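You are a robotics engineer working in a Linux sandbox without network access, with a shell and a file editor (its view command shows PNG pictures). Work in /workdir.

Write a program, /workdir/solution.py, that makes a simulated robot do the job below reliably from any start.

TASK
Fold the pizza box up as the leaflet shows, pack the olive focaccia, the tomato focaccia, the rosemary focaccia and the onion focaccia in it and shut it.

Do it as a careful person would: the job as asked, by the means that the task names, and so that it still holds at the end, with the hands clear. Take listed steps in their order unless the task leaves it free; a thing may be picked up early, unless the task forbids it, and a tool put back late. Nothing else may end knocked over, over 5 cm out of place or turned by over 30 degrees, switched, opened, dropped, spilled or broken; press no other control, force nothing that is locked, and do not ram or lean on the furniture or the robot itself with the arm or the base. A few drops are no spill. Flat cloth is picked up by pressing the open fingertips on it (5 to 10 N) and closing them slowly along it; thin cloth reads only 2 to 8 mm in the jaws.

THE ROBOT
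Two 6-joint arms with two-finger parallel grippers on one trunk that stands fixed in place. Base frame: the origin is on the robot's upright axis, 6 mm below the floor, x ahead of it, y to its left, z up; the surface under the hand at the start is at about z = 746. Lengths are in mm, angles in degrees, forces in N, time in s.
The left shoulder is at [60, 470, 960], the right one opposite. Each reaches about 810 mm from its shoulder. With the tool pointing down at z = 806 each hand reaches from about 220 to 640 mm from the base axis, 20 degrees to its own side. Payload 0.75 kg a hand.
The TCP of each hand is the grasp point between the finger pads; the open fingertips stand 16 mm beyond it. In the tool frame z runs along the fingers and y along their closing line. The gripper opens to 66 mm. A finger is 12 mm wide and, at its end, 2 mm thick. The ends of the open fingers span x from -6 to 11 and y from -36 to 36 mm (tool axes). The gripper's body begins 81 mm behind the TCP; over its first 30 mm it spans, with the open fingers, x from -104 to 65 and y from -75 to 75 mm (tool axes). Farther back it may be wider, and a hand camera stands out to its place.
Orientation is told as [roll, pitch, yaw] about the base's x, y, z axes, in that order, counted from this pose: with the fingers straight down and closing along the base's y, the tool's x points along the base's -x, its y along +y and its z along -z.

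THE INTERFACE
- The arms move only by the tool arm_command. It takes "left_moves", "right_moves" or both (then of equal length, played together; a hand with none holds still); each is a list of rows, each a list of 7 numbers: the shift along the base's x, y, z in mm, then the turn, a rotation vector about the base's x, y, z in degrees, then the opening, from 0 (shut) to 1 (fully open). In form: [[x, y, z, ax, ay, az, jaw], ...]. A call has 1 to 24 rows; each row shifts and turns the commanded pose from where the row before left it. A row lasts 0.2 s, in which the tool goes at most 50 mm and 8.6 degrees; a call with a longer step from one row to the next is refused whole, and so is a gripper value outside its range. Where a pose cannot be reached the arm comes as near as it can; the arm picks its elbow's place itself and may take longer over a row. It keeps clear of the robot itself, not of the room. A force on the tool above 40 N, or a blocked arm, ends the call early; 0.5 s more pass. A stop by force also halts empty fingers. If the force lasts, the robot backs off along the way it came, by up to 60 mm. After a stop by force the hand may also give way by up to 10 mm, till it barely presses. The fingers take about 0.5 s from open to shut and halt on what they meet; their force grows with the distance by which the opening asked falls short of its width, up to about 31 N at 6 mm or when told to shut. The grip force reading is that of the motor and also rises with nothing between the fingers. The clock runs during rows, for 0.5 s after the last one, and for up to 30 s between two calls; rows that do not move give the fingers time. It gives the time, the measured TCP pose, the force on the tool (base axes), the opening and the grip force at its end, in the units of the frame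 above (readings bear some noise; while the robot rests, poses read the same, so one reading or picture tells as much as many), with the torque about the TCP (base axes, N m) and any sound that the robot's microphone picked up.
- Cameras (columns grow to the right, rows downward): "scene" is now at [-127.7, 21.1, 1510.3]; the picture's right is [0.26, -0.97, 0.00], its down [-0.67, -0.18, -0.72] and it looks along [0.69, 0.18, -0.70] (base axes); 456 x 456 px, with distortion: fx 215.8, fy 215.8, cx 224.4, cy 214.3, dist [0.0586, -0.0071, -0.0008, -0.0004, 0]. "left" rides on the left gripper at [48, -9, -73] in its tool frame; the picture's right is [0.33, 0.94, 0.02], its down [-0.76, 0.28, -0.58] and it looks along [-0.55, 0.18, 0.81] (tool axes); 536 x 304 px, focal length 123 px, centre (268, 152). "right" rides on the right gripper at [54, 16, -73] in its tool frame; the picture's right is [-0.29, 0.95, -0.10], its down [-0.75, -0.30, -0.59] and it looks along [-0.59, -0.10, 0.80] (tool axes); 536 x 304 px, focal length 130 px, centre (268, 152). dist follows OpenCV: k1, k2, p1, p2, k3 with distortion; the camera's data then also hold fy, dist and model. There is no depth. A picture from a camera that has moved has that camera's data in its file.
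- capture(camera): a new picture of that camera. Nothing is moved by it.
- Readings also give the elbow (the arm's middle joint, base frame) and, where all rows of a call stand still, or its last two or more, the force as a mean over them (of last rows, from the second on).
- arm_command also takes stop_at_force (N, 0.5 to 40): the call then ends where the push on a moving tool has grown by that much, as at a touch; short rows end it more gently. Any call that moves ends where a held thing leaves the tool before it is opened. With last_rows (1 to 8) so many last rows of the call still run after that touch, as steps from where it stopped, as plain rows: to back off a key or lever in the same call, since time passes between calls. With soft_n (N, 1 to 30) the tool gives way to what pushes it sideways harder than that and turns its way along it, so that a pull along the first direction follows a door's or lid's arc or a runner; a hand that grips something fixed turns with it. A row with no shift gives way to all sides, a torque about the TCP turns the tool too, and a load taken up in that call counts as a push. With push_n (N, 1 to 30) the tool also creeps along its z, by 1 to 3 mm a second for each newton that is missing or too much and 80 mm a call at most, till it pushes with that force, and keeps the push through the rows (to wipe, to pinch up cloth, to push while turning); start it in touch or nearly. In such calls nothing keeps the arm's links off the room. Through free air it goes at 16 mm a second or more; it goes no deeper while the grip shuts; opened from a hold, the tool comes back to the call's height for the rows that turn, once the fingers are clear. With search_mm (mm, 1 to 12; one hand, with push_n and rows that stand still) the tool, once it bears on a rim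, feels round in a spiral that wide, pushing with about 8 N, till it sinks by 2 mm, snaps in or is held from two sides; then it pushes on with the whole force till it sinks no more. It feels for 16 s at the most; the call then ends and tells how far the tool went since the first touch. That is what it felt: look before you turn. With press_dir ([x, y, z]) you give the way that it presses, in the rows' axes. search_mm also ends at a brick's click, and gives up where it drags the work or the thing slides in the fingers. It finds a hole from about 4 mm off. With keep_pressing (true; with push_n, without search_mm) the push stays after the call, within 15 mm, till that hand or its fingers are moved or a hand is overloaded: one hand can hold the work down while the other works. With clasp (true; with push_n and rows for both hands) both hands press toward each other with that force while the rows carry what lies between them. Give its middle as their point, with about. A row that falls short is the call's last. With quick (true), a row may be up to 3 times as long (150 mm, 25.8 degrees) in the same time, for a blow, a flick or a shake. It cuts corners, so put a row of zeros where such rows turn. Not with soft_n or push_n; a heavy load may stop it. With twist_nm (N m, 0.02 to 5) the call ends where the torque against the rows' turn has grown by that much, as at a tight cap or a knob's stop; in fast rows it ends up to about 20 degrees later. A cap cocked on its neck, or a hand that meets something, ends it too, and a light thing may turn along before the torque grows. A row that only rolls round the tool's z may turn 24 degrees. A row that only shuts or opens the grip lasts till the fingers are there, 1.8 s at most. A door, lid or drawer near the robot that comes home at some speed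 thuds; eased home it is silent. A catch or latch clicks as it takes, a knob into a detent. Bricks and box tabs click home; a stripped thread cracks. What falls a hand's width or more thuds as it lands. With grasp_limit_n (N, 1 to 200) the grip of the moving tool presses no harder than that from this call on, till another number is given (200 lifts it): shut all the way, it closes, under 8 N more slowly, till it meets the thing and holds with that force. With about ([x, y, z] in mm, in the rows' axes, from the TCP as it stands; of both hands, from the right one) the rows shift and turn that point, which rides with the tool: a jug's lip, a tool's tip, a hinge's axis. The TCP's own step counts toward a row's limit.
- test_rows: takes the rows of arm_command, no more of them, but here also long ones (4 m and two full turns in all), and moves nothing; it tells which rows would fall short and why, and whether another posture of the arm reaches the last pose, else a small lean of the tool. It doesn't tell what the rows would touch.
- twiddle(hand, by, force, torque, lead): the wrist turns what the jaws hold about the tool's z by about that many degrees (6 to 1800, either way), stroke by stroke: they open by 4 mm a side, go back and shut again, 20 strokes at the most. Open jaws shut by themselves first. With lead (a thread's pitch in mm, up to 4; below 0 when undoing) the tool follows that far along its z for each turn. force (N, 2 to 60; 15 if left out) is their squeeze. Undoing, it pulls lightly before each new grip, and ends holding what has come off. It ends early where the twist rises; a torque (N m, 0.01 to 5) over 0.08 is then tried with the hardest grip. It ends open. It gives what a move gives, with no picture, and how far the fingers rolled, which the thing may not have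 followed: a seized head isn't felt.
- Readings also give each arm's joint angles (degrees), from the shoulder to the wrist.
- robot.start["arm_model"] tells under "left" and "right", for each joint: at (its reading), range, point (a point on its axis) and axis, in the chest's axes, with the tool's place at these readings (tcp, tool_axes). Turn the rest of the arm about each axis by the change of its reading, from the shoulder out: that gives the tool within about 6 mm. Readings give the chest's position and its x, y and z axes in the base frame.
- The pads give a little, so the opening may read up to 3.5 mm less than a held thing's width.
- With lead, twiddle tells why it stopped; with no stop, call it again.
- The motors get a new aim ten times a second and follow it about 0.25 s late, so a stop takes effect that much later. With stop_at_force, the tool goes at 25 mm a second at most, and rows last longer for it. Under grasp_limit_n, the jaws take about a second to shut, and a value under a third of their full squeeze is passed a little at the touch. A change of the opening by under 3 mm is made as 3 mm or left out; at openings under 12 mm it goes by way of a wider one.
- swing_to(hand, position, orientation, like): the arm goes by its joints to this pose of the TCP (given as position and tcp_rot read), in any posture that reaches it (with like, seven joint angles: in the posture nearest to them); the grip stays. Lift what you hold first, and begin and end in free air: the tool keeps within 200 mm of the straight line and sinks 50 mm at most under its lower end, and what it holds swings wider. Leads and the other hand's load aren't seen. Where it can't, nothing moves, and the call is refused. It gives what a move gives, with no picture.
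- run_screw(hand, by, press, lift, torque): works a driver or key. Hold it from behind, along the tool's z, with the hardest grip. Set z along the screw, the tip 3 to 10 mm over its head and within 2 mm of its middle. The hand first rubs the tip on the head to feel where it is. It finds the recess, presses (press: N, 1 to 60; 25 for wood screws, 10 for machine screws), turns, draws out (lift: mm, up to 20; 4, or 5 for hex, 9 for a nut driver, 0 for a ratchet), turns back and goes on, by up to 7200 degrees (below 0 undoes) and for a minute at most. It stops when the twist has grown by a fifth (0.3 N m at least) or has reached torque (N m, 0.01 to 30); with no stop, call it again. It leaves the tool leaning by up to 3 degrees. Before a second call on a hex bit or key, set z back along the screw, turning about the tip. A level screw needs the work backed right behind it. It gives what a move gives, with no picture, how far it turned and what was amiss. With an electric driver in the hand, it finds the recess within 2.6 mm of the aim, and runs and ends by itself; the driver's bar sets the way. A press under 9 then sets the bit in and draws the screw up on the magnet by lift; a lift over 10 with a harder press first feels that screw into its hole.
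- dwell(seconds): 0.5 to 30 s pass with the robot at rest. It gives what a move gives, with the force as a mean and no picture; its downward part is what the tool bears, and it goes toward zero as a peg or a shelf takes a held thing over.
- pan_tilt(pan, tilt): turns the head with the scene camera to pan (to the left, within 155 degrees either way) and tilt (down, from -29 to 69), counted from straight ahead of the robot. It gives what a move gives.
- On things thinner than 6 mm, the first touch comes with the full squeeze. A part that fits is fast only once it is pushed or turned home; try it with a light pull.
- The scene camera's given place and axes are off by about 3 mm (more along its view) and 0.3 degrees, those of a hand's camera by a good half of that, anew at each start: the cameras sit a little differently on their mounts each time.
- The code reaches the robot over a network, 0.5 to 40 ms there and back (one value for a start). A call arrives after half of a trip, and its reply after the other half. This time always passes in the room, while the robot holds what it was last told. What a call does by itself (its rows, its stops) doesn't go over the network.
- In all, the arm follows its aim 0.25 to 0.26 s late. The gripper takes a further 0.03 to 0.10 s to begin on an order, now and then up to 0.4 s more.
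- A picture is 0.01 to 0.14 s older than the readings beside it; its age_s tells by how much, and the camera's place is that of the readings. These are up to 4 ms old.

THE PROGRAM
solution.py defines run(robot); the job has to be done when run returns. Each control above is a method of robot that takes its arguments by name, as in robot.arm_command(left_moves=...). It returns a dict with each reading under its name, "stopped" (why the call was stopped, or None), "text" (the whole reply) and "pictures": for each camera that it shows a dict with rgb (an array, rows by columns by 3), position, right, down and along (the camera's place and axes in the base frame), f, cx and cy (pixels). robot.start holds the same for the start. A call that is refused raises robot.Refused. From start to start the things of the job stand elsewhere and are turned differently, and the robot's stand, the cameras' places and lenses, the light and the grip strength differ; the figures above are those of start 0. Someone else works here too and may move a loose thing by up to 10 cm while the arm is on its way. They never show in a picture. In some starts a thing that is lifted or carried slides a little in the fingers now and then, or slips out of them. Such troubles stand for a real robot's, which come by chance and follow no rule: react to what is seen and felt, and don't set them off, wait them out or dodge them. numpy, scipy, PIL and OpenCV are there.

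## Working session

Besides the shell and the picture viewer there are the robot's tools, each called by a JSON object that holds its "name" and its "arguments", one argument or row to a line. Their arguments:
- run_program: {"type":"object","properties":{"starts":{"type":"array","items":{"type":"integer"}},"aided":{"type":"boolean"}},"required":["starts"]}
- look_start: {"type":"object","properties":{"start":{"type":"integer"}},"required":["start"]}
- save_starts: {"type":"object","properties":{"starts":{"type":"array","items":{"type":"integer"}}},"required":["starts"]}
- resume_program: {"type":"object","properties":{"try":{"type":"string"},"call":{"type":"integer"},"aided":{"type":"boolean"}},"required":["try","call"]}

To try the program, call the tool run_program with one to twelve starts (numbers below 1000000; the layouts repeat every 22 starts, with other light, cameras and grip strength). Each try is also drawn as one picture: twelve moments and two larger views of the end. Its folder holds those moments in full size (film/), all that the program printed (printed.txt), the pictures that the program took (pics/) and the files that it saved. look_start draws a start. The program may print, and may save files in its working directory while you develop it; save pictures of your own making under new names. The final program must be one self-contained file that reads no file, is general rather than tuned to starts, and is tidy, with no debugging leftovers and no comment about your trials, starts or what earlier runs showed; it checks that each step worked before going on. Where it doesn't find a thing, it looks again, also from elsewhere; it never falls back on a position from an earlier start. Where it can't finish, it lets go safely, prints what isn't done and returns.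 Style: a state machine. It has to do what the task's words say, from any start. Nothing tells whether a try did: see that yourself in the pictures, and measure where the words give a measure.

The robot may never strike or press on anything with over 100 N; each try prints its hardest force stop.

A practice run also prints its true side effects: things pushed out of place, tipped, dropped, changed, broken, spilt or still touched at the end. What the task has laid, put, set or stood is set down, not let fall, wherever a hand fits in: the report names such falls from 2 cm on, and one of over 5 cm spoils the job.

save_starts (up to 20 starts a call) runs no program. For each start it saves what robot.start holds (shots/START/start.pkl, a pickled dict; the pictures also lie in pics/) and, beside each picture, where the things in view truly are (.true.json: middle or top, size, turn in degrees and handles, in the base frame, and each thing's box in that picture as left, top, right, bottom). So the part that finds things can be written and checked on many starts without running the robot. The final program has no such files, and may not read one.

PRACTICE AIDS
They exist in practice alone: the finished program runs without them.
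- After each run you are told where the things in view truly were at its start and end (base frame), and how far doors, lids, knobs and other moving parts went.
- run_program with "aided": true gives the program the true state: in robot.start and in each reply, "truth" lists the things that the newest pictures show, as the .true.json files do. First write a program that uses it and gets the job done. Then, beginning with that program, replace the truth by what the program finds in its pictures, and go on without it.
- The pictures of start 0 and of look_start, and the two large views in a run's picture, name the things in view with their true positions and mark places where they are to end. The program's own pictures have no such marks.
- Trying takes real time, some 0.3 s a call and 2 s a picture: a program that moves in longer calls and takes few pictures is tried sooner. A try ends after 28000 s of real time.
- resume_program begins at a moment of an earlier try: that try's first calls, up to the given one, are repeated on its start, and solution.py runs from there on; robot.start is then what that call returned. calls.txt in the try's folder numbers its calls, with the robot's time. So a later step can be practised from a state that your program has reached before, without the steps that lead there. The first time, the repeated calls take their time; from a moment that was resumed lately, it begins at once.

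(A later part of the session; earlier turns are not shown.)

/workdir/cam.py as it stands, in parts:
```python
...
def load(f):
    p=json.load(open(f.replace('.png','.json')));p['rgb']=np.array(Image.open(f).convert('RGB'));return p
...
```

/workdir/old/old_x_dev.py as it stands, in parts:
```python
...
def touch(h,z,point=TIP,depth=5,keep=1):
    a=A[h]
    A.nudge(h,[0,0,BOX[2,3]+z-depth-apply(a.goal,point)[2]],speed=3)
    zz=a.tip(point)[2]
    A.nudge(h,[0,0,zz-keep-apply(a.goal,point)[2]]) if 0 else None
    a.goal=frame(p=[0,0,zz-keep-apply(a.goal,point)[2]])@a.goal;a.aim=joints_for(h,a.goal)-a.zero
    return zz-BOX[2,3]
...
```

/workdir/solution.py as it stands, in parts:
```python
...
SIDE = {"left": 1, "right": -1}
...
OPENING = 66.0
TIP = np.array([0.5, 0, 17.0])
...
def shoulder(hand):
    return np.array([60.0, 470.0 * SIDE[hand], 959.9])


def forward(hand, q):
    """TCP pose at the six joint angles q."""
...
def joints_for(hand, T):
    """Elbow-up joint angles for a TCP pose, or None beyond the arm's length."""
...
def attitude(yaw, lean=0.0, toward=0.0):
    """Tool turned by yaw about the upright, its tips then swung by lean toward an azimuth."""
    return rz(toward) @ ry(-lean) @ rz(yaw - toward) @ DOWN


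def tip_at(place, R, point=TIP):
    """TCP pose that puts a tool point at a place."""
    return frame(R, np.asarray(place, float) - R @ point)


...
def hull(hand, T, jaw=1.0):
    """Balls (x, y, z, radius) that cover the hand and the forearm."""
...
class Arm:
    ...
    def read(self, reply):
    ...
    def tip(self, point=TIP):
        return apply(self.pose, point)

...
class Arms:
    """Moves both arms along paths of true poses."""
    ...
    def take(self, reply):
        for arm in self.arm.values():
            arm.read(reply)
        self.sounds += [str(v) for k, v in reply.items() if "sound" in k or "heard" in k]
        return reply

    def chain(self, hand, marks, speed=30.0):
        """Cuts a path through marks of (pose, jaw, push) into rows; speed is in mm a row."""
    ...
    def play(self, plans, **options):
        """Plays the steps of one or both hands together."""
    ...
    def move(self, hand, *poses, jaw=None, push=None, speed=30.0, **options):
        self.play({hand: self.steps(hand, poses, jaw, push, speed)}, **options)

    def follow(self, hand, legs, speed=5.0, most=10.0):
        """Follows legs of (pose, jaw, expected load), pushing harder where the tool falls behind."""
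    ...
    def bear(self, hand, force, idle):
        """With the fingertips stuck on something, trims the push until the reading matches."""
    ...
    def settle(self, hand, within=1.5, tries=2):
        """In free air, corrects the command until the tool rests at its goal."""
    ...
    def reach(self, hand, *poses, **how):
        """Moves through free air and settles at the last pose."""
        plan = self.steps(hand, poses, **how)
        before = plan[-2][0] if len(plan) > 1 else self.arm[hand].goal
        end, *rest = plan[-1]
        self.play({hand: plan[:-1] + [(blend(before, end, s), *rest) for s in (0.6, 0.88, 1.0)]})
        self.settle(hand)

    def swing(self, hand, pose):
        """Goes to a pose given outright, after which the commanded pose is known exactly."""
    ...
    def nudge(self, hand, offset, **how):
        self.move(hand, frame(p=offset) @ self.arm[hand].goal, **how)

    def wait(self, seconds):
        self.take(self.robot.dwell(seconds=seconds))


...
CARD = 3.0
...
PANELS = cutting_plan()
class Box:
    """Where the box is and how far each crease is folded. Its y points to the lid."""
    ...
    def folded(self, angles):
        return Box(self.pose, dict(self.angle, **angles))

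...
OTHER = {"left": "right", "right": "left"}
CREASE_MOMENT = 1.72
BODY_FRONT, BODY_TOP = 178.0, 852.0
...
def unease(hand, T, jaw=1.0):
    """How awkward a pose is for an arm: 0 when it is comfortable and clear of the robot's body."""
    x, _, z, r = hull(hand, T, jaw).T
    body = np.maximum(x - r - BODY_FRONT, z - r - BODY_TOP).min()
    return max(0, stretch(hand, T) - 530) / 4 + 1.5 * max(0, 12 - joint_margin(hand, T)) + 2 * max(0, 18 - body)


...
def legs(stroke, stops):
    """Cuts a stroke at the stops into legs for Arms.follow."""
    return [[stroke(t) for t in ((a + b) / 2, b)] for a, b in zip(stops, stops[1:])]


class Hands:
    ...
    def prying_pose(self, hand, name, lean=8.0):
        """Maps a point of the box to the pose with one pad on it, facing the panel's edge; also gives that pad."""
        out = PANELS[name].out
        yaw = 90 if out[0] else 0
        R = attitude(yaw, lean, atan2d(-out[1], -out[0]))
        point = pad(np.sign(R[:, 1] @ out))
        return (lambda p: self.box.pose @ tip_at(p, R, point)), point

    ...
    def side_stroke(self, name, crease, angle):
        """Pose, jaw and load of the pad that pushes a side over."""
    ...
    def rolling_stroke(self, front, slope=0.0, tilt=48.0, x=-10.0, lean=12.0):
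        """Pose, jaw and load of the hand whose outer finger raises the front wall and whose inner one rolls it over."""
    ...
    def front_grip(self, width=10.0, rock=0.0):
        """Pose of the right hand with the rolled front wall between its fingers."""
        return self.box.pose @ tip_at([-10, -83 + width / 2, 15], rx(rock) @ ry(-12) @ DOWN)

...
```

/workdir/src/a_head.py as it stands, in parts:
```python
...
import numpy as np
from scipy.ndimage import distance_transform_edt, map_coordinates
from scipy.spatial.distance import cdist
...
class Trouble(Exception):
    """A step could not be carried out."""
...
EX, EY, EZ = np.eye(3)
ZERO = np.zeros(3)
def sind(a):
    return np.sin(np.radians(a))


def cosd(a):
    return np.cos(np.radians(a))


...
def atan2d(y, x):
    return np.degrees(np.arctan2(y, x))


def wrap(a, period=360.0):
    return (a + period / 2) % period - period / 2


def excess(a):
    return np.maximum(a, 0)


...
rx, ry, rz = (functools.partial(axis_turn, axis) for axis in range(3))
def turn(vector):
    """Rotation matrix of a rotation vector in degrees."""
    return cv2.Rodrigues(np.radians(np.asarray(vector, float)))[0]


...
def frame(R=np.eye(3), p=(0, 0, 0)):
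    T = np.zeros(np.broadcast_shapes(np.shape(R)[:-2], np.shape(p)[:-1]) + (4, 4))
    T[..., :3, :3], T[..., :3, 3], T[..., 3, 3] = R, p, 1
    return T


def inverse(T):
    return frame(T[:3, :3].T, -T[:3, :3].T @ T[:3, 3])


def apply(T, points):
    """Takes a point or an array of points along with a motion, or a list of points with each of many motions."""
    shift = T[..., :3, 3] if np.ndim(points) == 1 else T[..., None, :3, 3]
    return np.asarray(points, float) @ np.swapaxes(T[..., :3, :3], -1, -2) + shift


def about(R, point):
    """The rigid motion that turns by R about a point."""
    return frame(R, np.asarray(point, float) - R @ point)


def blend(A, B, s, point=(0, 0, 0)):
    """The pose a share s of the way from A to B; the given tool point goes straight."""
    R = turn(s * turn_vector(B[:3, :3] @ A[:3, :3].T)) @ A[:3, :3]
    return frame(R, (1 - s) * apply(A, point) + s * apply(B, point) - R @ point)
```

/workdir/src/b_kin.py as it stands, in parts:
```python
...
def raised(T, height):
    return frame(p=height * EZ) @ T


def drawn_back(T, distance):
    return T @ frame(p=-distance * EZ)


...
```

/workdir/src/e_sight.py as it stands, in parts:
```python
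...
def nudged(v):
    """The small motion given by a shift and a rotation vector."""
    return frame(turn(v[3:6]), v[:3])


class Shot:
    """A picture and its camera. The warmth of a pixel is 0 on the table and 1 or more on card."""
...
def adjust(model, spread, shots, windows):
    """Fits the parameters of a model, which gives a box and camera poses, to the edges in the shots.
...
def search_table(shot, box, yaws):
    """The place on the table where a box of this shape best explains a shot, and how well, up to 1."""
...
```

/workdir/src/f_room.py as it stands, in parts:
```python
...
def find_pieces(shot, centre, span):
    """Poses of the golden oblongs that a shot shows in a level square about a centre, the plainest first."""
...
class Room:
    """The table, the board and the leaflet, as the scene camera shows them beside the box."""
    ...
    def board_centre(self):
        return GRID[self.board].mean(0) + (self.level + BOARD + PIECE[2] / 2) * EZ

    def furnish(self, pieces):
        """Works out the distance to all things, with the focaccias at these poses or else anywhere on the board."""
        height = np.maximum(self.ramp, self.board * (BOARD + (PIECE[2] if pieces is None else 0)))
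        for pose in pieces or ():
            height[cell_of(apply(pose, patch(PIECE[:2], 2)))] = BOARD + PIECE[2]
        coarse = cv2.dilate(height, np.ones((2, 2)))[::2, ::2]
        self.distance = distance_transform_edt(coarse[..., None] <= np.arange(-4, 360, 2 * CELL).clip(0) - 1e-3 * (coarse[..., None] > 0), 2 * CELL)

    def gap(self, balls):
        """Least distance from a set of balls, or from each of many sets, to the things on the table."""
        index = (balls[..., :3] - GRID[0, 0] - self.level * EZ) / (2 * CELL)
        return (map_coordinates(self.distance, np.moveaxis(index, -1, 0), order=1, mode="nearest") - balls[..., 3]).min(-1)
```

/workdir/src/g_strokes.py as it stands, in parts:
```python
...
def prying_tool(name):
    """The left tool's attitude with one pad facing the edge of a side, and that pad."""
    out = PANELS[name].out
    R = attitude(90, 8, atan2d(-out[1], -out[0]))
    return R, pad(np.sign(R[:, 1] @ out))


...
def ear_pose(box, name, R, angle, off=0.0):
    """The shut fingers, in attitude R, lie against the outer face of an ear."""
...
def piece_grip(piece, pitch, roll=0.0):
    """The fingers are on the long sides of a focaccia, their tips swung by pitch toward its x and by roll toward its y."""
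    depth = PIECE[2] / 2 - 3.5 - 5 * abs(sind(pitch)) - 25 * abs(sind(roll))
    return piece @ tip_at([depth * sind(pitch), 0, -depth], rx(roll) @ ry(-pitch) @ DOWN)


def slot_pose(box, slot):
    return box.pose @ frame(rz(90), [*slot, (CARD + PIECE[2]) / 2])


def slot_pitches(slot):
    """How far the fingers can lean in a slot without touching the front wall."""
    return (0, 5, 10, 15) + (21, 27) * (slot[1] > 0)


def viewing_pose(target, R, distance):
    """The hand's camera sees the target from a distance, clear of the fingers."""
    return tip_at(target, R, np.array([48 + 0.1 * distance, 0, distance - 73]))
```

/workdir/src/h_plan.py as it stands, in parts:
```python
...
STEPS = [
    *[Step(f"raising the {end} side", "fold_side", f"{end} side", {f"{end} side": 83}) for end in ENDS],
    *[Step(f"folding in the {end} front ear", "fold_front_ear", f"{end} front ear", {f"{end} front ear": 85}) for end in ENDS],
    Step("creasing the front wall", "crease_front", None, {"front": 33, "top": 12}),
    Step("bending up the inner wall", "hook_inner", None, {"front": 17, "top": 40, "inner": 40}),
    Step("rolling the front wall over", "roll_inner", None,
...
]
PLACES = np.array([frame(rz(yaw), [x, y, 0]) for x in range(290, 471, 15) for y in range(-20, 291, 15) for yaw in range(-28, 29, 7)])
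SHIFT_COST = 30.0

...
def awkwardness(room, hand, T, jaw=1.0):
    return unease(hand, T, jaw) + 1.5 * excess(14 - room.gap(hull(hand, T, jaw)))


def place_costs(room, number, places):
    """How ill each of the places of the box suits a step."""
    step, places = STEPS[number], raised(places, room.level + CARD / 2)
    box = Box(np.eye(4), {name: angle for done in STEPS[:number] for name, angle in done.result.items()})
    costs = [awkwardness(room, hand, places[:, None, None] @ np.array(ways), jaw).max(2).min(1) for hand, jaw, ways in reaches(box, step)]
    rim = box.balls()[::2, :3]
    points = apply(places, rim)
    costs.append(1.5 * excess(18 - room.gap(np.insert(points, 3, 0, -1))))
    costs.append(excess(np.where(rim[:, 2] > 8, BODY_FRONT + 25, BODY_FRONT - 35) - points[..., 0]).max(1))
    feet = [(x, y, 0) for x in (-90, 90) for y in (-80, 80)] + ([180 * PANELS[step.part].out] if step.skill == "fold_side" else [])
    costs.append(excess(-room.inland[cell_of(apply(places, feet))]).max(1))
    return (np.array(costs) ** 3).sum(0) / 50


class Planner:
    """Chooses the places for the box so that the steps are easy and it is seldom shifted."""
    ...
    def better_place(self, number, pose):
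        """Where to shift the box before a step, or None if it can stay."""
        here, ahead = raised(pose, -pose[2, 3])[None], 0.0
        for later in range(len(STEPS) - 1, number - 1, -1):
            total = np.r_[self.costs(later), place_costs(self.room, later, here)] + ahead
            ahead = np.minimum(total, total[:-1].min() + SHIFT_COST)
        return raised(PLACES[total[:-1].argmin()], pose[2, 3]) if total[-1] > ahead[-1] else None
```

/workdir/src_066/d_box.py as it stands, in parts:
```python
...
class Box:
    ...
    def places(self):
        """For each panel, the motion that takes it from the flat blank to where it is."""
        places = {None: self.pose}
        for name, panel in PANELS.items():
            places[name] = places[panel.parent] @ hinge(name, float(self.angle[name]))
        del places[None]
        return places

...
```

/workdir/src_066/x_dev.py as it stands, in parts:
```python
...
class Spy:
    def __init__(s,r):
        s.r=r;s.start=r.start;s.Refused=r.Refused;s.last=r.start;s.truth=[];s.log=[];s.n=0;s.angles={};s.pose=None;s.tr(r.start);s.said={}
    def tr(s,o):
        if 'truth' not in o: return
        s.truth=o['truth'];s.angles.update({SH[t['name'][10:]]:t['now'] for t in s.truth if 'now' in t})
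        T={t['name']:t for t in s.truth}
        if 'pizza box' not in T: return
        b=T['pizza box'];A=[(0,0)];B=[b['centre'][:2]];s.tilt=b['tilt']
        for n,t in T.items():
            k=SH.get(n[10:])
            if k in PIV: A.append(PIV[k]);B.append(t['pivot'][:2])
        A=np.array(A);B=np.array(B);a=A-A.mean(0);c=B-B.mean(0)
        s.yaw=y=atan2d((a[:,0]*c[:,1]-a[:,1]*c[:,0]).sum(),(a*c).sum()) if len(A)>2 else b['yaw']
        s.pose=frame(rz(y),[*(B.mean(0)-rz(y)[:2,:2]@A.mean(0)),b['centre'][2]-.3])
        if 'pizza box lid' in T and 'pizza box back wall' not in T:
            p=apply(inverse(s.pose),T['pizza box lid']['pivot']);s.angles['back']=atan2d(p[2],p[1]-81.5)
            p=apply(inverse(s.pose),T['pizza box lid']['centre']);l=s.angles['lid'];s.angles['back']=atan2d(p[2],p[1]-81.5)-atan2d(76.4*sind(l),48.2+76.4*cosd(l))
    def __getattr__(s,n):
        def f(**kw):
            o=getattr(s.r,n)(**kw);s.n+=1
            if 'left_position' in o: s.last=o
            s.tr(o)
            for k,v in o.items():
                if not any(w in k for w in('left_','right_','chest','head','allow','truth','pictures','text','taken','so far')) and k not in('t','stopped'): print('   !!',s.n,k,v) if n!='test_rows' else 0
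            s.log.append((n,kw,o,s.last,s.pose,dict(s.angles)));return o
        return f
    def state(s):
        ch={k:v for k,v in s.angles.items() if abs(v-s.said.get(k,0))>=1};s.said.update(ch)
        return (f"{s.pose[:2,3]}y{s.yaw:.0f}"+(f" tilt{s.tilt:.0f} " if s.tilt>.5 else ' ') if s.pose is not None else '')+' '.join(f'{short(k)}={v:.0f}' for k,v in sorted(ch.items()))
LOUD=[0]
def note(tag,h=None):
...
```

```bash
cd /workdir && python3 - <<'E'
p='/workdir/src/h_plan.py';s=open(p).read()
s=s.replace("range(290, 471, 15) for y in range(-20, 291, 15) for yaw in range(-28, 29, 7)","range(300, 451, 10) for y in range(0, 271, 10) for yaw in range(-30, 25, 6)").replace("SHIFT_COST = 30.0","SHIFT_COST = 50.0")
s=s.replace("    return (np.array(costs) ** 3).sum(0) / 50","    return (np.array(costs) ** 3).sum(0) / 50 + 20 * places[:, 1, 0] ** 2")
open(p,'w').write(s)
E
cat > src/i_worker.py <<'E'


# ---------------------------------------------------------------- getting about and looking

def attitudes(hand, place):
    """Ways for a tool to point down at a place, and their small costs for being unusual."""
    out = atan2d(*(place - shoulder(hand))[1::-1])
    leans = [(0, 0)] + list(itertools.product((12, 24, 35), (-70, -35, 0, 35, 70)))
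    yaw, lean, toward = np.array([(yaw, *lean) for yaw in range(-120, 121, 30) for lean in leans], float).T
    return attitude(out + yaw, lean, out + toward), lean / 8 + abs(yaw) / 60 + abs(toward) / 30


class Worker:
    """Moves the hands through the room and looks at the things in it."""

    def __init__(self, robot):
        self.robot, self.arms = robot, Arms(robot)
        self.mounts = dict.fromkeys(("scene", *SIDE), np.eye(4))
        self.box = Box(frame(p=[380, 120, 745]))
        self.room = None
        self.busy = set()

    def other_arm(self, hand):
        return self.arms[OTHER[hand]].balls()

    def crowding(self, hand, poses, jaw, avoid):
        """How awkward poses are, and how near they come to the room and to some balls."""
        return awkwardness(self.room, hand, poses, jaw) + excess(35 - gap(hull(hand, poses, jaw), avoid))

    def easiest(self, hand, options, poses_for):
        return min(options, key=lambda option: awkwardness(self.room, hand, np.array(poses_for(option))).max() // 3)

    def route(self, hand, pose, below=0.0):
        """A path to a pose over the tops of the box and the other things, with room for a load below the fingertips."""
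        start = self.arms[hand].goal
        way = forward(hand, np.linspace(joints_for(hand, start), joints_for(hand, pose), 11))
        bow = np.sin(np.linspace(0, np.pi, len(way)))[:, None] * [-0.3, SIDE[hand], 0]
        detours = np.array(list(itertools.product(range(0, 260, 20), (0, 60, 120))))
        paths = np.array([frame(p=aside * bow + excess(min(start[2, 3], pose[2, 3]) + lift - way[:, 2:3, 3]) * EZ) @ way
                          for lift, aside in detours])
        balls = hull(hand, paths[:, 1:-1]) - [0, 0, below, 0]
        near = np.minimum(gap(balls, self.box.balls()), (balls[..., 2] - balls[..., 3]).min(-1) - self.box.pose[2, 3])
        near = np.minimum(near, gap(balls, self.other_arm(hand)) - 15)
        near = np.minimum(near, self.room.gap(balls)) if self.room else near
        costs = (3 * excess(20 - near) + unease(hand, paths[:, 1:-1])).max(1) + detours.sum(1) / 30
        return [*paths[costs.argmin()], pose]

    def travel(self, hand, pose, jaw=None, below=0.0):
        if OTHER[hand] not in self.busy and gap(hull(hand, raised(pose, np.array([[0], [90]]))), self.other_arm(hand)).min() < 50:
            self.park(OTHER[hand])
        self.arms.move(hand, *self.route(hand, pose, below), jaw=jaw, push=ZERO)

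    def park(self, *hands):
        poses = {h: frame(attitude(-25 * SIDE[h]), [310, 400 * SIDE[h], self.box.pose[2, 3] + 220]) for h in hands}
        self.arms.play({h: self.arms.steps(h, self.route(h, pose), push=ZERO) for h, pose in poses.items()})

    def shoot(self, camera):
        picture = self.robot.capture(camera=camera)["pictures"][camera]
        shot = Shot(camera, picture, self.arms.arm.get(camera), self.box.pose[2, 3])
        shot.pose = shot.pose @ self.mounts[camera]
        note('shot', shot=shot)
        return shot

    def lookout(self, hand):
        """A pose from which a hand's camera overlooks the box."""
        s, yaw = SIDE[hand], atan2d(*self.box.pose[1::-1, 0])
        target = apply(self.box.pose, [0, 20 + 60 * s, 10])
        poses = [viewing_pose(target, attitude(yaw, lean, yaw - s * toward), distance)
                 for lean in (28, 36, 44, 52) for toward in (60, 80) for distance in (300 + 20 * s, 350)]
        return self.easiest(hand, poses, lambda pose: [pose])

    def overhead(self, target, distance):
        """A pose from which the right camera looks down on a target."""
        out = atan2d(*(target - shoulder("right"))[1::-1])
        return self.easiest("right", [viewing_pose(target, attitude(out, lean, out), distance) for lean in (4, 10, 16, 22, 28)], lambda pose: [pose])

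    def varied_views(self, hand, count=9):
        """Poses that show the box to a hand's camera in postures as unlike as can be."""
        poses = []
        for spot in itertools.product((-90, 90), (-130, 50, 230)):
            target = apply(self.box.pose, [*spot, 0])
            out = atan2d(*(target - shoulder(hand))[1::-1])
            poses += [viewing_pose(target, attitude(out + yaw, lean, out + toward), distance) for yaw, lean, toward, distance in
                      itertools.product(range(-120, 121, 40), (8, 32, 55), (-70, 0, 70), (190, 270))]
        poses = np.array(poses)
        balls = hull(hand, poses)
        poses = poses[(self.crowding(hand, poses, 1, self.other_arm(hand)) < 12) & (self.room.gap(balls) > 45)
                      & ((balls[..., 2] - balls[..., 3]).min(-1) > self.box.pose[2, 3] + 55)]
        q = joints_for(hand, poses)
        unlike, chosen = cdist(q, q, "seuclidean"), [0]
        for _ in range(count):
            chosen.append(unlike[chosen].min(0).argmax())
        return poses[sorted(chosen[1:], key=lambda n: q[n, 5])]

    def calibrate(self, scene):
        """Finds the zero errors of the joints and the mounts of the cameras from many views of the flat blank."""
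        shots, start = [scene], self.box.pose
        for hand in SIDE:
            for pose in self.varied_views(hand):
                self.travel(hand, pose, below=25)
                shots.append(self.shoot(hand))
            self.park(hand)

        def model(x):
            errors = dict(zip(SIDE, x[10:].reshape(2, 2, 6)))
            poses = [forward(s.camera, s.q + errors[s.camera][0]) @ s.mount @ nudged(errors[s.camera][1]) for s in shots[1:]]
            return Box(start @ frame(rz(x[3]), x[:3])), [scene.told @ nudged(x[4:10])] + poses

        spread = np.array([10, 10, 7, 3] + [3, 3, 5, 0.3, 0.3, 0.3] + 2 * ([2] * 6 + [1.7] * 3 + [0.2] * 3))
        x, misses = adjust(model, spread, shots, (22, 14, 8, 5, 3, 2))
        note('calibrated', x=x, misses=misses)
        if np.percentile(np.abs(np.concatenate(misses)), 70) > 0.9:
            raise Trouble("the views of the blank do not agree")
        self.box, self.mounts["scene"] = model(x)[0], nudged(x[4:10])
        for hand, (zero, mount) in zip(SIDE, x[10:].reshape(2, 2, 6)):
            self.arms[hand].zero, self.mounts[hand] = zero, nudged(mount)
            self.arms[hand].goal = forward(hand, self.arms[hand].aim + zero)

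    def survey(self):
        """Finds the blank and the things round it and calibrates the arms."""
        self.park(*SIDE)
        scene = self.shoot("scene")
        self.box, score = search_table(scene, self.box, range(-180, 180, 4))
        if score < 0.4:
            raise Trouble("the flat blank was not found")
        self.room = Room(scene, self.box, self.arms.balls())
        self.calibrate(scene)
        self.room = Room(scene, self.box, self.arms.balls())
        self.room.furnish(self.pieces_near(self.room.board_centre()))

    def pieces_near(self, centre, span=260, distance=230):
        self.travel("right", self.overhead(centre, distance), 1)
        return [pose for _, pose in find_pieces(self.shoot("right"), centre, span)[:4]]

    def look(self, aside=True):
        """Measures the place and the folds of the box, from the lookouts of the hands that are free."""
        free = [h for h in SIDE if aside and h not in self.busy]
        for hand in free:
            self.arms.move(hand, *self.route(hand, self.lookout(hand)), jaw=1, push=ZERO)
        shots = [self.shoot(camera) for camera in self.mounts]
        note('look', shots=shots)
E
cat > src/j_skills.py <<'E'


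# ---------------------------------------------------------------- working the card

class Folder(Worker):
    """Holds, shifts, folds, packs and shuts the box."""

    def land(self, hand, pose, jaw, clear=60.0):
        """Comes down on a surface expected at pose; returns the force reading from before the touch."""
        arms, arm = self.arms, self.arms[hand]
        self.travel(hand, raised(pose, clear), jaw)
        self.busy.add(hand)
        arms.reach(hand, raised(pose, 16), speed=18)
        idle, lag = arm.force, arm.tip()[2] - apply(arm.goal, TIP)[2]
        for drop in (19, 5, 5, 5):
            arms.nudge(hand, -drop * EZ, speed=4)
            if arm.tip()[2] - apply(arm.goal, TIP)[2] - max(lag, 0) > 3:
                note('landed', hand, dz=arm.tip()[2] - apply(pose, TIP)[2])
                return idle
        raise Trouble(f"the {hand} hand found nothing under it")

    def pressing_pose(self, hand, spots, avoid, places=()):
        """The easiest way to put the shut fingertips on one of the spots of the box and to stay there as it goes to places."""
        spots = np.array([[*spot, CARD / 2] for spot in spots])
        walls = self.box.balls()
        walls = walls[walls[:, 2] > self.box.pose[2, 3] + 12]
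        options = []
        for rank, spot in enumerate(spots):
            R, costs = attitudes(hand, apply(self.box.pose, spot))
            poses = np.array([tip_at(apply(place, spot), R) for place in (self.box.pose, *places)])
            costs += self.crowding(hand, poses, 0, avoid).max(0) + 2 * excess(14 - gap(hull(hand, poses[0], 0), walls)) + 3 * rank
            options.append((costs.min(), poses[0, costs.argmin()]))
        return min(options, key=lambda option: option[0])[1]

    def hold(self, hand, spots, force, work):
        """Presses the box on the table, clear of the poses that the other hand will work in."""
        arms, avoid = self.arms, hull(OTHER[hand], np.array(work)).reshape(-1, 4)
        idle = self.land(hand, self.pressing_pose(hand, spots, avoid), 0, 70)
        arms.move(hand, raised(arms[hand].pose, -1), push=-force * EZ)
        arms.bear(hand, -force * EZ, idle)
        note('held', hand)

    def let_go(self, *hands, up=70.0):
        arms = self.arms
        arms.play({h: arms.steps(h, [raised(arms[h].pose, height) for height in (2, up)], push=ZERO, speed=12) for h in hands})
        self.busy -= set(hands)

    def shifting_path(self, target):
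        """Places of the box on its way to a target, round the things in between."""
        shares = np.linspace(0, 1, 9)
        straight = np.array([blend(self.box.pose, target, s) for s in shares])
        bows = np.array(list(itertools.product((0, -25, -50, -80, 25), (0, 25, 50, -25), [0])))
        paths = frame(p=bows[:, None] * np.sin(np.pi * shares)[:, None]) @ straight
        rims = apply(paths, apply(inverse(self.box.pose), self.box.balls()[:, :3]))
        cramp = excess(15 - self.room.gap(np.insert(rims, 3, 0, -1))) + excess(BODY_FRONT + 10 - rims[..., 0].min(-1))
        return paths[(cramp.sum(1) + np.linalg.norm(bows, axis=1) / 8).argmin(), 1:]

    def drag(self, target):
        """Slides the box over the table with a fingertip of each hand on it."""
        arms, flat = self.arms, self.box.angle["front"] < 6
        spots = {"right": [(0, -110), (-50, -110), (-50, -160)] * flat + [(0, -20), (-40, -30)], "left": [(0, 190), (0, 240), (-50, 200), (50, 240)]}
        for hand in spots:
            avoid = self.other_arm(hand)[:None if self.busy else 0]
            self.land(hand, self.pressing_pose(hand, spots[hand], avoid, [target]), 0, 70)
            arms.move(hand, raised(arms[hand].pose, -1), push=-6 * EZ)
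        path = self.shifting_path(target)
        for _ in range(2):
            tracks = {h: apply(path @ inverse(self.box.pose) @ arms[h].goal, TIP) for h in SIDE}
            far = max(np.linalg.norm(np.diff([arms[h].tip(), *track], axis=0), axis=1).sum() for h, track in tracks.items())
            shares, knots = np.linspace(0, 1, int(far / 9) + 3)[1:], np.linspace(0, 1, len(path) + 1)
            arms.play({h: [(tip_at(place, arms[h].goal[:3, :3]), 0.0, arms[h].push) for place in
                           interp1d(knots, [apply(arms[h].goal, TIP), *track], axis=0)(shares)] for h, track in tracks.items()})
            if len(path) > 1:
                self.box = Box(target, self.box.angle)
                self.look(aside=False)
                path = target[None]
        self.box = Box(target, self.box.angle)
        self.let_go(*SIDE)

    def hold_front(self):
        """Takes the finished front wall between the right fingers."""
        if "right" not in self.busy:
            grip = self.easiest("right", [front_grip(self.box, lean) for lean in GRIP_LEANS], lambda pose: [pose])
            self.travel("right", drawn_back(grip, 55), 0.6)
            self.busy.add("right")
            self.arms.reach("right", grip, speed=15)
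            self.arms.move("right", jaw=0)
            if not 5 < self.arms["right"].width < 14:
                raise Trouble("the front wall is not between the fingers")
            self.arms.move("right", push=-8 * EZ)

    def release_front(self):
        if "right" in self.busy:
            self.arms.move("right", self.arms["right"].pose, jaw=0.5, push=ZERO)
            self.let_go("right")

    def slide(self, target):
        """Slides the box over the table by its front wall."""
        self.hold_front()
        grip = inverse(self.box.pose) @ self.arms["right"].pose
        self.arms.reach("right", *self.shifting_path(target) @ grip, push=ZERO, speed=10)
        self.arms.move("right", push=-8 * EZ)
        self.box = Box(target, self.box.angle)

    def pry(self, name, top=50):
        """Presses a pad against the edge of a flat side and takes it up by friction, so that it stays off the table.

        Returns the crease as it was felt, and the angle reached."""
        arms, box, arm, holder = self.arms, self.box, self.arms["left"], self.arms["right"]
        out, crease, length = PANELS[name].out, PANELS[name].crease + 5 * EY, SIDE_HEIGHT
        lifting = 156 * CREASE_MOMENT / length
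        squeeze, held = 3 * lifting, holder.push

        def felt():
            return apply(inverse(box.pose), arm.tip(prying_tool(name)[1]))

        def go(place, push, speed=3):
            arms.play({"left": arms.steps("left", [prying_pose(box, name, place)], push=box.way(push), speed=speed),
                       "right": arms.steps("right", [], push=held + box.way(-0.7 * (push @ out) * out))})

        self.land("left", prying_pose(box, name, crease + (length + 10) * out - CARD / 2 * EZ), 1)
        crease[2] = felt()[2]
        go(crease + (length - 2) * out - EZ, -3 * out - EZ, 2)
        crease[:2] = (felt() - length * out)[:2]
        note('edge', 'left', crease=crease)
        anchor = holder.tip()
        go(crease + length * out - EZ, -squeeze * out)
        lead, radius, reached = 1.5, length, 0.0
        for angle in np.array([0.15, 0.4, 0.7, 1]) * top:
            ray, across = out * cosd(angle) + EZ * sind(angle), EZ * cosd(angle) - out * sind(angle)
            go(crease + radius * ray + lead * across, lifting * min(1, angle / 16) * across - squeeze * ray, length / 16)
            off = felt() - crease
            note(f'pry {angle:.0f} {off@ray-length:.0f},{off@across:.0f}', 'left')
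            if np.hypot(off @ out, off[2]) < length - 14 or box.way(ray) @ arm.force < 0.3 * squeeze:
                break
            reached = atan2d(off[2], off @ out)
            lead, radius = np.clip(lead - 0.6 * off @ across, -3, 8), min(radius, off @ ray + 3)
        go(crease + (length + 12) * out + (off[2] + 8) * EZ, ZERO, 7)
        return crease + CARD / 2 * EZ + (holder.tip() - anchor) @ box.way(out) * out, reached

    def fold_side(self, name, over=152):
        arms, box, out = self.arms, self.box, PANELS[name].out
        self.hold("right", [(-45 * out[0], -30), (-25 * out[0], -45), (0, -60)], 27,
                  [side_stroke(box, name, PANELS[name].crease, a)[0] for a in (46, 90, over)])
        crease, start = PANELS[name].crease + 5 * EY, box.angle[name] - 3
        if start < 12:
            crease, reached = self.pry(name)
            note(f'reached {reached:.0f}', 'right')
            if reached < 28:
                raise Trouble(f"the finger slipped off the {name}")
            start = 0.6 * reached - 8
        stroke = functools.partial(side_stroke, box, name, crease)
        outside = frame(p=box.way(12 * out)) @ stroke(start)[0]
        if "left" not in self.busy:
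            self.travel("left", raised(outside, 60), 1)
            self.busy.add("left")
        arms.move("left", outside, speed=8)
        angles = [start] + [a for a in (50, 70, 90, 112, 134, over, over) if a > start]
        for _ in arms.follow("left", [[stroke(t) for t in (a, (a + b) / 2, b)] for a, b in zip(angles, angles[1:])]):
            note(_, 'left')
        arms.wait(3)
        back = [stroke(t)[0] for t in (over, 120, 100, 82, 66)]
        arms.move("left", *back, raised(back[-1], 25), push=ZERO, speed=7)
        self.let_go(*SIDE)

    def ear_stroke(self, hand, name):
        """Maps the angle of an ear to the easiest pose of the hand that pushes it."""
        avoid = self.other_arm(hand)[:None if OTHER[hand] in self.busy else 0]
        options, costs = attitudes(hand, apply(self.box.pose, PANELS[name].crease))
        poses = np.array([[ear_pose(self.box, name, R, *at) for at in ((0, 14), (90, 0), (155, 0))] for R in options])
        return functools.partial(ear_pose, self.box, name, options[(costs + self.crowding(hand, poses, 0, avoid).max(1)).argmin()])

    def fold_ear(self, hand, name, over):
        arms, pose_at, start = self.arms, self.ear_stroke(hand, name), self.box.angle[name]
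        self.travel(hand, raised(pose_at(start, 14), 45), 0)
        self.busy.add(hand)
        arms.reach(hand, pose_at(start, 14), speed=15)
        arms.move(hand, *map(pose_at, np.linspace(start, over, 12)), speed=7)
        arms.settle(hand, tries=1)
        arms.wait(3)
        note('ear', hand, peek=1)
        arms.move(hand, *map(pose_at, np.linspace(over, 75, 6)), raised(pose_at(75), 45), speed=10)
        self.busy.remove(hand)

    def fold_front_ear(self, name):
        self.hold("left", [(0, 35), (-30, 40), (30, 40), (0, 50)], 19, list(map(self.ear_stroke("right", name), (0, 60, 155))))
        self.fold_ear("right", name, 156)
        self.let_go("left")

    def fold_back_ear(self, name):
        self.hold_front()
        self.fold_ear("left", name, 168)

    def crease_front(self, _, top=72):
        arms = self.arms
        stroke = self.easiest("left", [functools.partial(tipping_stroke, self.box, end) for end in (1, -1)], lambda s: [s(0)[0], s(top)[0]])
        self.hold("right", [(0, -99)], 19, [stroke(0)[0], stroke(top)[0]])
        self.travel("left", raised(stroke(0)[0], 50), 1)
        self.busy.add("left")
        arms.reach("left", stroke(0)[0], speed=15)
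        arms.move("left", jaw=0, grasp_limit_n=18)
        note('grip', 'left')
        for _ in arms.follow("left", legs(stroke, np.linspace(0, top, 4)), 8, 4):
            note(_, 'left')
        arms.wait(2)
        note('top', 'right', peek=1)
        arms.move("right", arms["right"].pose, push=-6 * EZ)
        arms.move("left", *[stroke(a)[0] for a in np.linspace(top, 0.6 * top - 6, 4)], push=ZERO, speed=10)
        self.let_go("right", up=30)
        arms.nudge("right", self.box.way([0, -60, 110]))
        arms.move("left", *[stroke(a)[0] for a in np.linspace(0.6 * top - 6, 0, 4)], speed=10)
        arms.move("left", jaw=1, grasp_limit_n=200)
        self.let_go("left")

    def hook_inner(self, _, top=145):
        arms, stroke = self.arms, functools.partial(hooking_stroke, self.box)
        astride = frame(p=self.box.way(-17 * EY)) @ stroke(88)[0]
        self.travel("left", raised(astride, 65), 1)
        self.busy.add("left")
        arms.reach("left", astride, speed=15)
        arms.move("left", stroke(88)[0], jaw=0, push=-5 * EZ, speed=3)
        note('pinched', 'left', peek=1)
        for _ in arms.follow("left", legs(stroke, np.linspace(88, top, 3)), 8, 4):
            note(_, 'left')
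        arms.wait(3)
        note('hook', 'left', peek=1)
        arms.move("left", stroke(115)[0], stroke(88)[0], push=ZERO, speed=10)
        arms.move("left", jaw=1)
        self.let_go("left")

    def roll_inner(self, _, upright=85):
        arms, box, start = self.arms, self.box, self.box.angle["front"]

        def before(lean):
            return frame(p=box.way([0, -18, 2])) @ rolling_stroke(box, lean, start)[0]

        lean = self.easiest("right", GRIP_LEANS, lambda lean: [before(lean), front_grip(box, lean, 22)])
        stroke = functools.partial(rolling_stroke, box, lean)
        self.hold("left", [(0, 35), (-30, 40), (0, 50)], 18, [stroke(upright, slope)[0] for slope in (0, 235)])
        self.travel("right", drawn_back(before(lean), 60), 1)
        self.busy.add("right")
        arms.reach("right", before(lean), speed=15)
        for _ in arms.follow("right", legs(stroke, np.linspace(start, upright, 4)), most=6):
            note(_, 'right', peek=1)
        for _ in arms.follow("right", legs(functools.partial(stroke, upright), [140, 150, 168, 186, 210, 235]), most=6):
            note(_, 'right', peek=1)
        arms.move("right", front_grip(box, lean, 22), jaw=0, push=3 * EZ, speed=3)
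        for rock in (6, -6) * 3:
            arms.move("right", front_grip(box, lean, arms["right"].width, rock))
            note('rock', 'right', peek=1)
            if arms["right"].width < 10.5:
                break
        arms.move("right", front_grip(box, lean), push=-4 * EZ)
        self.let_go("left")
        self.release_front()

    def raise_back(self, _):
        self.hold_front()
        arms, grip, pose_at = self.arms, self.arms["right"].goal, functools.partial(raising_pose, self.box)
        nod = about(turn(self.box.way(13 * EX)), apply(self.box.pose, PANELS["front"].crease))
        self.travel("left", frame(p=self.box.way(45 * EY)) @ drawn_back(pose_at(8), 45), 1)
        self.busy.add("left")
        arms.move("right", nod @ grip, push=-3 * EZ, speed=3)
        note('nod', 'right', peek=1)
        arms.reach("left", pose_at(8), speed=15)
        arms.move("right", grip, push=-8 * EZ, speed=3)
        arms.move("left", *map(pose_at, np.linspace(8, 103, 12)), speed=18)
        arms.wait(2)
        note('up', 'left', peek=1)
        arms.move("left", *map(pose_at, np.linspace(103, 40, 8)), drawn_back(pose_at(40), 50), speed=18)
        self.busy.remove("left")

    def twist_rim(self, name, over=124):
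        """Grips a wing or the flap and turns it over."""
        arms, start, grip = self.arms, self.box.angle[name], functools.partial(twisting_pose, self.box, name)
        self.travel("left", drawn_back(grip(start), 70), 1)
        arms.reach("left", grip(start), speed=20)
        arms.move("left", jaw=0)
        note('pinch', 'left')
        arms.move("left", *map(grip, np.linspace(start, over, 9)), speed=10)
        arms.wait(3)
        note('twisted', 'left', peek=1)
        arms.move("left", *map(grip, np.linspace(over, 72, 4)), speed=10)
        arms.move("left", jaw=0.3)
        arms.move("left", drawn_back(grip(72), 70))

    def flatten_wing(self, name):
        """Squeezes a standing wing flat against the lid, so that it springs back only to upright."""
        arms, jaws = self.arms, functools.partial(flattening_pose, self.box, name)
        astride = jaws(30, 14, below=7)
        self.travel("left", drawn_back(astride, 90), 1)
        arms.reach("left", astride, jaws(41, 30), speed=15)
        arms.move("left", jaws(41, 63), speed=6)
        marks = [(jaws(twist, inward, jaw), jaw, ZERO) for twist, inward, jaw in ((30, 59, 0.55), (10, 47, 0.1), (6, 46, 0))]
        arms.play({"left": arms.chain("left", marks, 4)})
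        arms.wait(3)
        note('flat', 'left', peek=1)
        arms.move("left", jaws(20, 40), jaw=1, speed=8)
        arms.move("left", astride, drawn_back(astride, 90), speed=20)

    def fold_wing(self, name):
        self.hold_front()
        if self.box.angle[name] < 55:
            self.twist_rim(name)
            self.box = self.box.folded({name: 69})
        self.flatten_wing(name)

    def fold_flap(self, _):
        self.hold_front()
        self.twist_rim("flap")

    def grips(self, piece, slot):
        """The easiest grip on a focaccia, and the pose that then sets it in its slot."""
        picks = [(piece_grip(piece @ frame(rz(end)), pitch, roll), pitch, abs(roll) / 1.5 + abs(pitch) / 10)
                 for end in (0, 180) for pitch in range(-15, 26, 5) for roll in (0, 6, -6, 12, -12)]
        poses, pitches, costs = map(np.array, zip(*picks))
        leans = np.array(slot_pitches(slot))
        drops = np.array([piece_grip(slot_pose(self.box, slot), lean) for lean in leans])
        total = (costs + unease("right", poses))[:, None] + unease("right", drops) + (pitches[:, None] - leans) ** 2 / 25
        pick, drop = np.unravel_index(total.argmin(), total.shape)
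        note('grips', pitch=pitches[pick], lean=leans[drop], cost=total.min())
        return poses[pick], raised(drops[drop], 15 * abs(sind(pitches[pick] - leans[drop])))

    def pack_piece(self, piece, slot):
        arms, arm = self.arms, self.arms["right"]
        for _ in range(3):
            self.travel("right", raised(self.grips(piece, slot)[0], 85), 1)
            aimed = piece[:3, 3]
            seen = [pose for _, pose in find_pieces(self.shoot("right"), aimed, 130) if np.linalg.norm(pose[:3, 3] - aimed) < 25]
            if not seen:
                raise Trouble("a focaccia is no longer where it was")
            piece = seen[0]
            note('piece', piece=piece)
            if np.linalg.norm(piece[:3, 3] - aimed) < 10:
                break
        grip, drop = self.grips(piece, slot)
        self.travel("right", raised(grip, 50), 0.92)
        self.busy.add("right")
        arms.reach("right", raised(grip, 26), speed=12)
        arms.reach("right", grip, speed=8)
        arms.move("right", jaw=0, grasp_limit_n=3.5)
        arms.wait(0.7)
        width = arm.width
        note('GRASP', 'right')
        if not 32 < width < 52:
            raise Trouble("the fingers did not close on a focaccia")
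        arms.move("right", raised(grip, 70), speed=12)
        self.travel("right", raised(drop, 70), below=12)
        if arm.width < width - 6:
            raise Trouble("a focaccia slipped out of the fingers")
        arms.reach("right", raised(drop, 26), speed=12)
        arms.reach("right", drop, speed=6)
        note('SET', 'right')
        arms.move("right", jaw=(width + 9) / OPENING)
        arms.move("right", drawn_back(drop, 25), raised(drawn_back(drop, 25), 50), speed=10, grasp_limit_n=200)
        self.busy.remove("right")

    def pack(self, _):
        self.release_front()
        for slot in SLOTS:
            self.pack_piece(self.pieces_near(self.room.board_centre())[0], slot)
            self.pieces_near(apply(self.box.pose, [0, 0, 12]), 200, 200)
            note('PACKED', food=1)

    def shut_lid(self, _):
        self.release_front()
        arms, box, start = self.arms, self.box, self.box.angle["back"] + self.box.angle["lid"] - 5
        fence, stroke = functools.partial(fence_pose, box), functools.partial(closing_stroke, box)

        def lead(slopes, speed):
            for _ in arms.follow("left", legs(stroke, slopes), speed, 4):
                note(_, 'left', peek=1)
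                if np.linalg.norm(arms["left"].force) > 22:
                    raise Trouble("the lid is caught on its way")

        self.travel("right", fence(-101.5, -43, 85, 52), 0.4)
        self.busy.add("right")
        arms.reach("right", fence(-101.5, -43, 46, 52), speed=12)
        arms.move("right", fence(-101.5, -43, 43, 52))
        arms.move("right", jaw=0)
        arms.move("right", push=-12 * EZ)
        self.travel("left", drawn_back(stroke(start)[0], 55), 1)
        self.busy.add("left")
        arms.reach("left", stroke(start)[0], speed=15)
        lead([start, 60, 90, 110, 124, 136], 10)
        arms.move("right", jaw=0.3, push=ZERO)
        arms.move("right", fence(-101.5, -80, 62, 52), fence(-90, -108, 62, 52), fence(-20, -105, 40), fence(-20, -93, 36), jaw=1, speed=15)
        lead([136, 148, 162], 5)
        arms.reach("right", fence(-20, -108, 44), fence(-20, -108, 74), fence(-20, -98, 73), speed=8)
        tuck = [[(fence(-20, y, z), 1.0, box.way(load * EY))] for y, z, load in ((-84, 68, 3), (-70, 62, 6), (-70, 62, 6))]
        for _ in arms.follow("right", tuck, 3, 6):
            note(_, 'right', peek=1)
        lead([162, 170], 4)
        arms.move("right", fence(-20, -100, 62), fence(-20, -100, 40), fence(-20, -92, 36), push=ZERO, speed=10)
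        lead([170, 176, 181], 4)
        arms.move("left", push=box.way([0, -3, -16]))
        note('pressed', 'left', peek=1)
        arms.wait(5)
        self.let_go("left", up=110)
        arms.move("right", fence(-20, -105, 40))
        self.let_go("right")
E
sed -i 's/^from scipy.ndimage/from scipy.interpolate import interp1d\nfrom scipy.ndimage/' src/a_head.py
python3 - <<'E'
p='/workdir/src/x_dev.py';s=open(p).read()
a=s.index('LOUD=[0]')
s=s[:a].replace("s.said={}","s.said={}").replace("s.n=0;","s.n=0;s.things={};").replace("        T={t['name']:t for t in s.truth}\n","        T={t['name']:t for t in s.truth};s.things.update(T)\n")
s=s.replace("s.log.append((n,kw,o,s.last,s.pose,dict(s.angles)))","s.log.append((n,kw,{k:v for k,v in o.items() if k!='text'},s.last,s.pose,dict(s.angles)))")
s=s.replace("print('   !!',s.n,k,v) if n!='test_rows' else 0","say(f'   !! {s.n} {k} {v}')")
s+='''LOUD=[0];PEEK=[0];AID=[1];DETAIL=[];LOOKS=[];SHOTS={};OFF=[np.eye(4)]
def say(t,loud=0):
    t=' '.join(t.replace('. ',' ').replace('.]',']').split()).replace('[ ','[');DETAIL.append(t)
    if loud or LOUD[0]: print(t)
def food(): return {n[:2]:(OFF[0]@frame(rz(t['yaw']),t['centre']),t) for n,t in S.things.items() if n.endswith('focaccia') and 'goal' not in n}
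def note(tag,h=None,peek=0,**k):
    t=''
    if peek and PEEK[0]: S.capture(camera=OTHER[h]);S.capture(camera='scene') if PEEK[0]>1 else 0
    if tag is not None and not isinstance(tag,str): tag=str(tag)
    if tag=='shot': k['shot'].n=S.n;SHOTS[S.n]=dict(pose=k['shot'].pose,robot=J.arms.balls(),food=food(),level=J.box.pose[2,3]);return
    if tag=='calibrated':
        x=k['x'];B=J.box.pose@frame(rz(x[3]),x[:3])
        if S.pose is not None: OFF[0]=B@inverse(S.pose);t=f'off{B[:3,3]-S.pose[:3,3]}'
        say(f"#{S.n} CAL {t} L{x[10:16]} R{x[22:28]} {np.percentile(np.abs(np.concatenate(k['misses'])),70):.2f}",1);return
    if tag=='look':
        true=Box(OFF[0]@S.pose,S.angles) if S.pose is not None else None
        LOOKS.append(dict(n=[s.n for s in k['shots']],expect=(J.box.pose,J.box.angle),true=true and (true.pose,true.angle),tilt=getattr(S,'tilt',0),busy=set(J.busy),step=J.number))
        if AID[0]: true.pose[2,3]=J.box.pose[2,3];J.box=true
        return
    if tag=='piece':
        P=k.pop('piece');F=min(food().values(),key=lambda f:np.linalg.norm(f[0][:3,3]-P[:3,3]))[0];D=inverse(F)@P;t=f'err{D[:3,3]} {wrap(atan2d(D[1,0],D[0,0]),180):.0f}'
        if AID[0]: P[:2,:]=F[:2,:]
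    if k.pop('food',0):
        for n,(F,tr) in food().items():
            D=inverse(J.box.pose)@F
            if abs(D[1,3])<120: t+=f" {n}{D[:3,3]}{wrap(atan2d(D[1,0],D[0,0])-90,180):.0f}"+(f"t{tr['tilt']}" if tr['tilt'] else '')
    if h:
        a=J.arms[h];B=inverse(J.box.pose);t+=f'{h[0]}{apply(B,a.tip())} off{apply(B,a.tip())-apply(B@a.goal,TIP)} F{B[:3,:3]@a.force} w{a.width:.0f}'
    t+=''.join(f' {a}={np.round(b,1)}' for a,b in k.items())
    say(f'#{S.n} {tag} {t} {S.state()}',tag[:2].isupper() and tag not in('GRASP','SET'))
def release(h,up=50):
    S.arm_command(**{h+'_moves':[[0,0,up/5,0,0,0,A[h].jaw]]*5+[[0,0,0,0,0,0,A[h].jaw]]});A.take(S.last);A[h].push=np.zeros(3);A.swing(h,A[h].reading)
def sync():
    for h in SIDE: A.swing(h,A[h].reading)
MARKS={}
def mark():
    MARKS[S.n]=pickle.dumps(dict(arms={h:A[h].__dict__ for h in SIDE},box=(J.box.pose,J.box.angle),off=OFF[0],angles=S.angles,things=S.things,pose=S.pose,
        job={k:v for k,v in J.__dict__.items() if k not in('robot','arms','box','room','planner')},room={k:v for k,v in J.room.__dict__.items() if k not in('distance',)}))
RESUME=None
def run(robot):
    global S,A,J
    import zlib,base64
    S=Spy(robot);J=Folder(S);A=J.arms;J.number=0
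    if RESUME:
        m=pickle.loads(zlib.decompress(base64.b85decode(RESUME[1])));S.n=RESUME[0];S.log=[None]*S.n
        for h in SIDE: A[h].__dict__.update(m['arms'][h])
        J.box=Box(*m['box']);OFF[0]=m['off'];S.angles=m['angles'];S.said=dict(S.angles);S.things=m['things'];S.pose=m['pose'];J.__dict__.update(m['job'])
        J.room=Room.__new__(Room);J.room.__dict__.update(m['room']);J.room.furnish(J.room.pieces)
    try: trial()
    except Trouble as e: S.capture(camera='scene');note('TROUBLE '+str(e)[:90])
    finally:
        for l in S.log:
            for p in (l[2].get('pictures',{}) if l else {}).values(): p['rgb']=cv2.imencode('.png',p['rgb'])[1]
        pickle.dump(dict(log=S.log,looks=LOOKS,shots=SHOTS,marks={n:zlib.compress(m) for n,m in MARKS.items()}),open('log.pkl','wb'));open('detail.txt','w').write('\\n'.join(DETAIL)+'\\n')
def steps(last=99):
    if not J.room: J.survey();J.look()
    P=Planner(J.room)
    while J.number<min(last,len(STEPS)):
        st=STEPS[J.number]
        for i in range(3):
            A.wait(.5);mark();T=P.better_place(J.number,J.box.pose)
            if T is None or i==2: break
            (J.slide if J.number>6 else J.drag)(T);J.look();note(f'PUT {T[:2,3]}{atan2d(T[1,0],T[0,0]):.0f}')
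        n=S.n;getattr(J,st.skill)(st.part);J.box=J.box.folded(st.result);J.look();S.said.update(dict.fromkeys(st.result,999));note(f'DID {J.number} {st.skill} @{n}')
        if any(J.box.angle[k]<v-20 for k,v in st.result.items() if k not in('top','inner')): return
        J.number+=1
'''
open(p,'w').write(s)
p='/workdir/src/f_room.py';s=open(p).read()
s=s.replace("        height = np.maximum(self.ramp","        self.pieces = pieces\n        height = np.maximum(self.ramp")
open(p,'w').write(s)
E
cat > res.py <<'E'
"""res.py RUN N: appends the saved state at call N of a run to solution.py"""
import sys,pickle,base64
m=pickle.load(open(f'/workdir/runs/{sys.argv[1]}/log.pkl','rb'))['marks'];n=int(sys.argv[2])
if n not in m: sys.exit(f'marks: {list(m)}')
open('/workdir/solution.py','a').write(f'\nRESUME=({n},{base64.b85encode(m[n])!r})\n')
E
./mk.sh <<'E'

def trial():
    steps()
E
```

```text
(no output)
```

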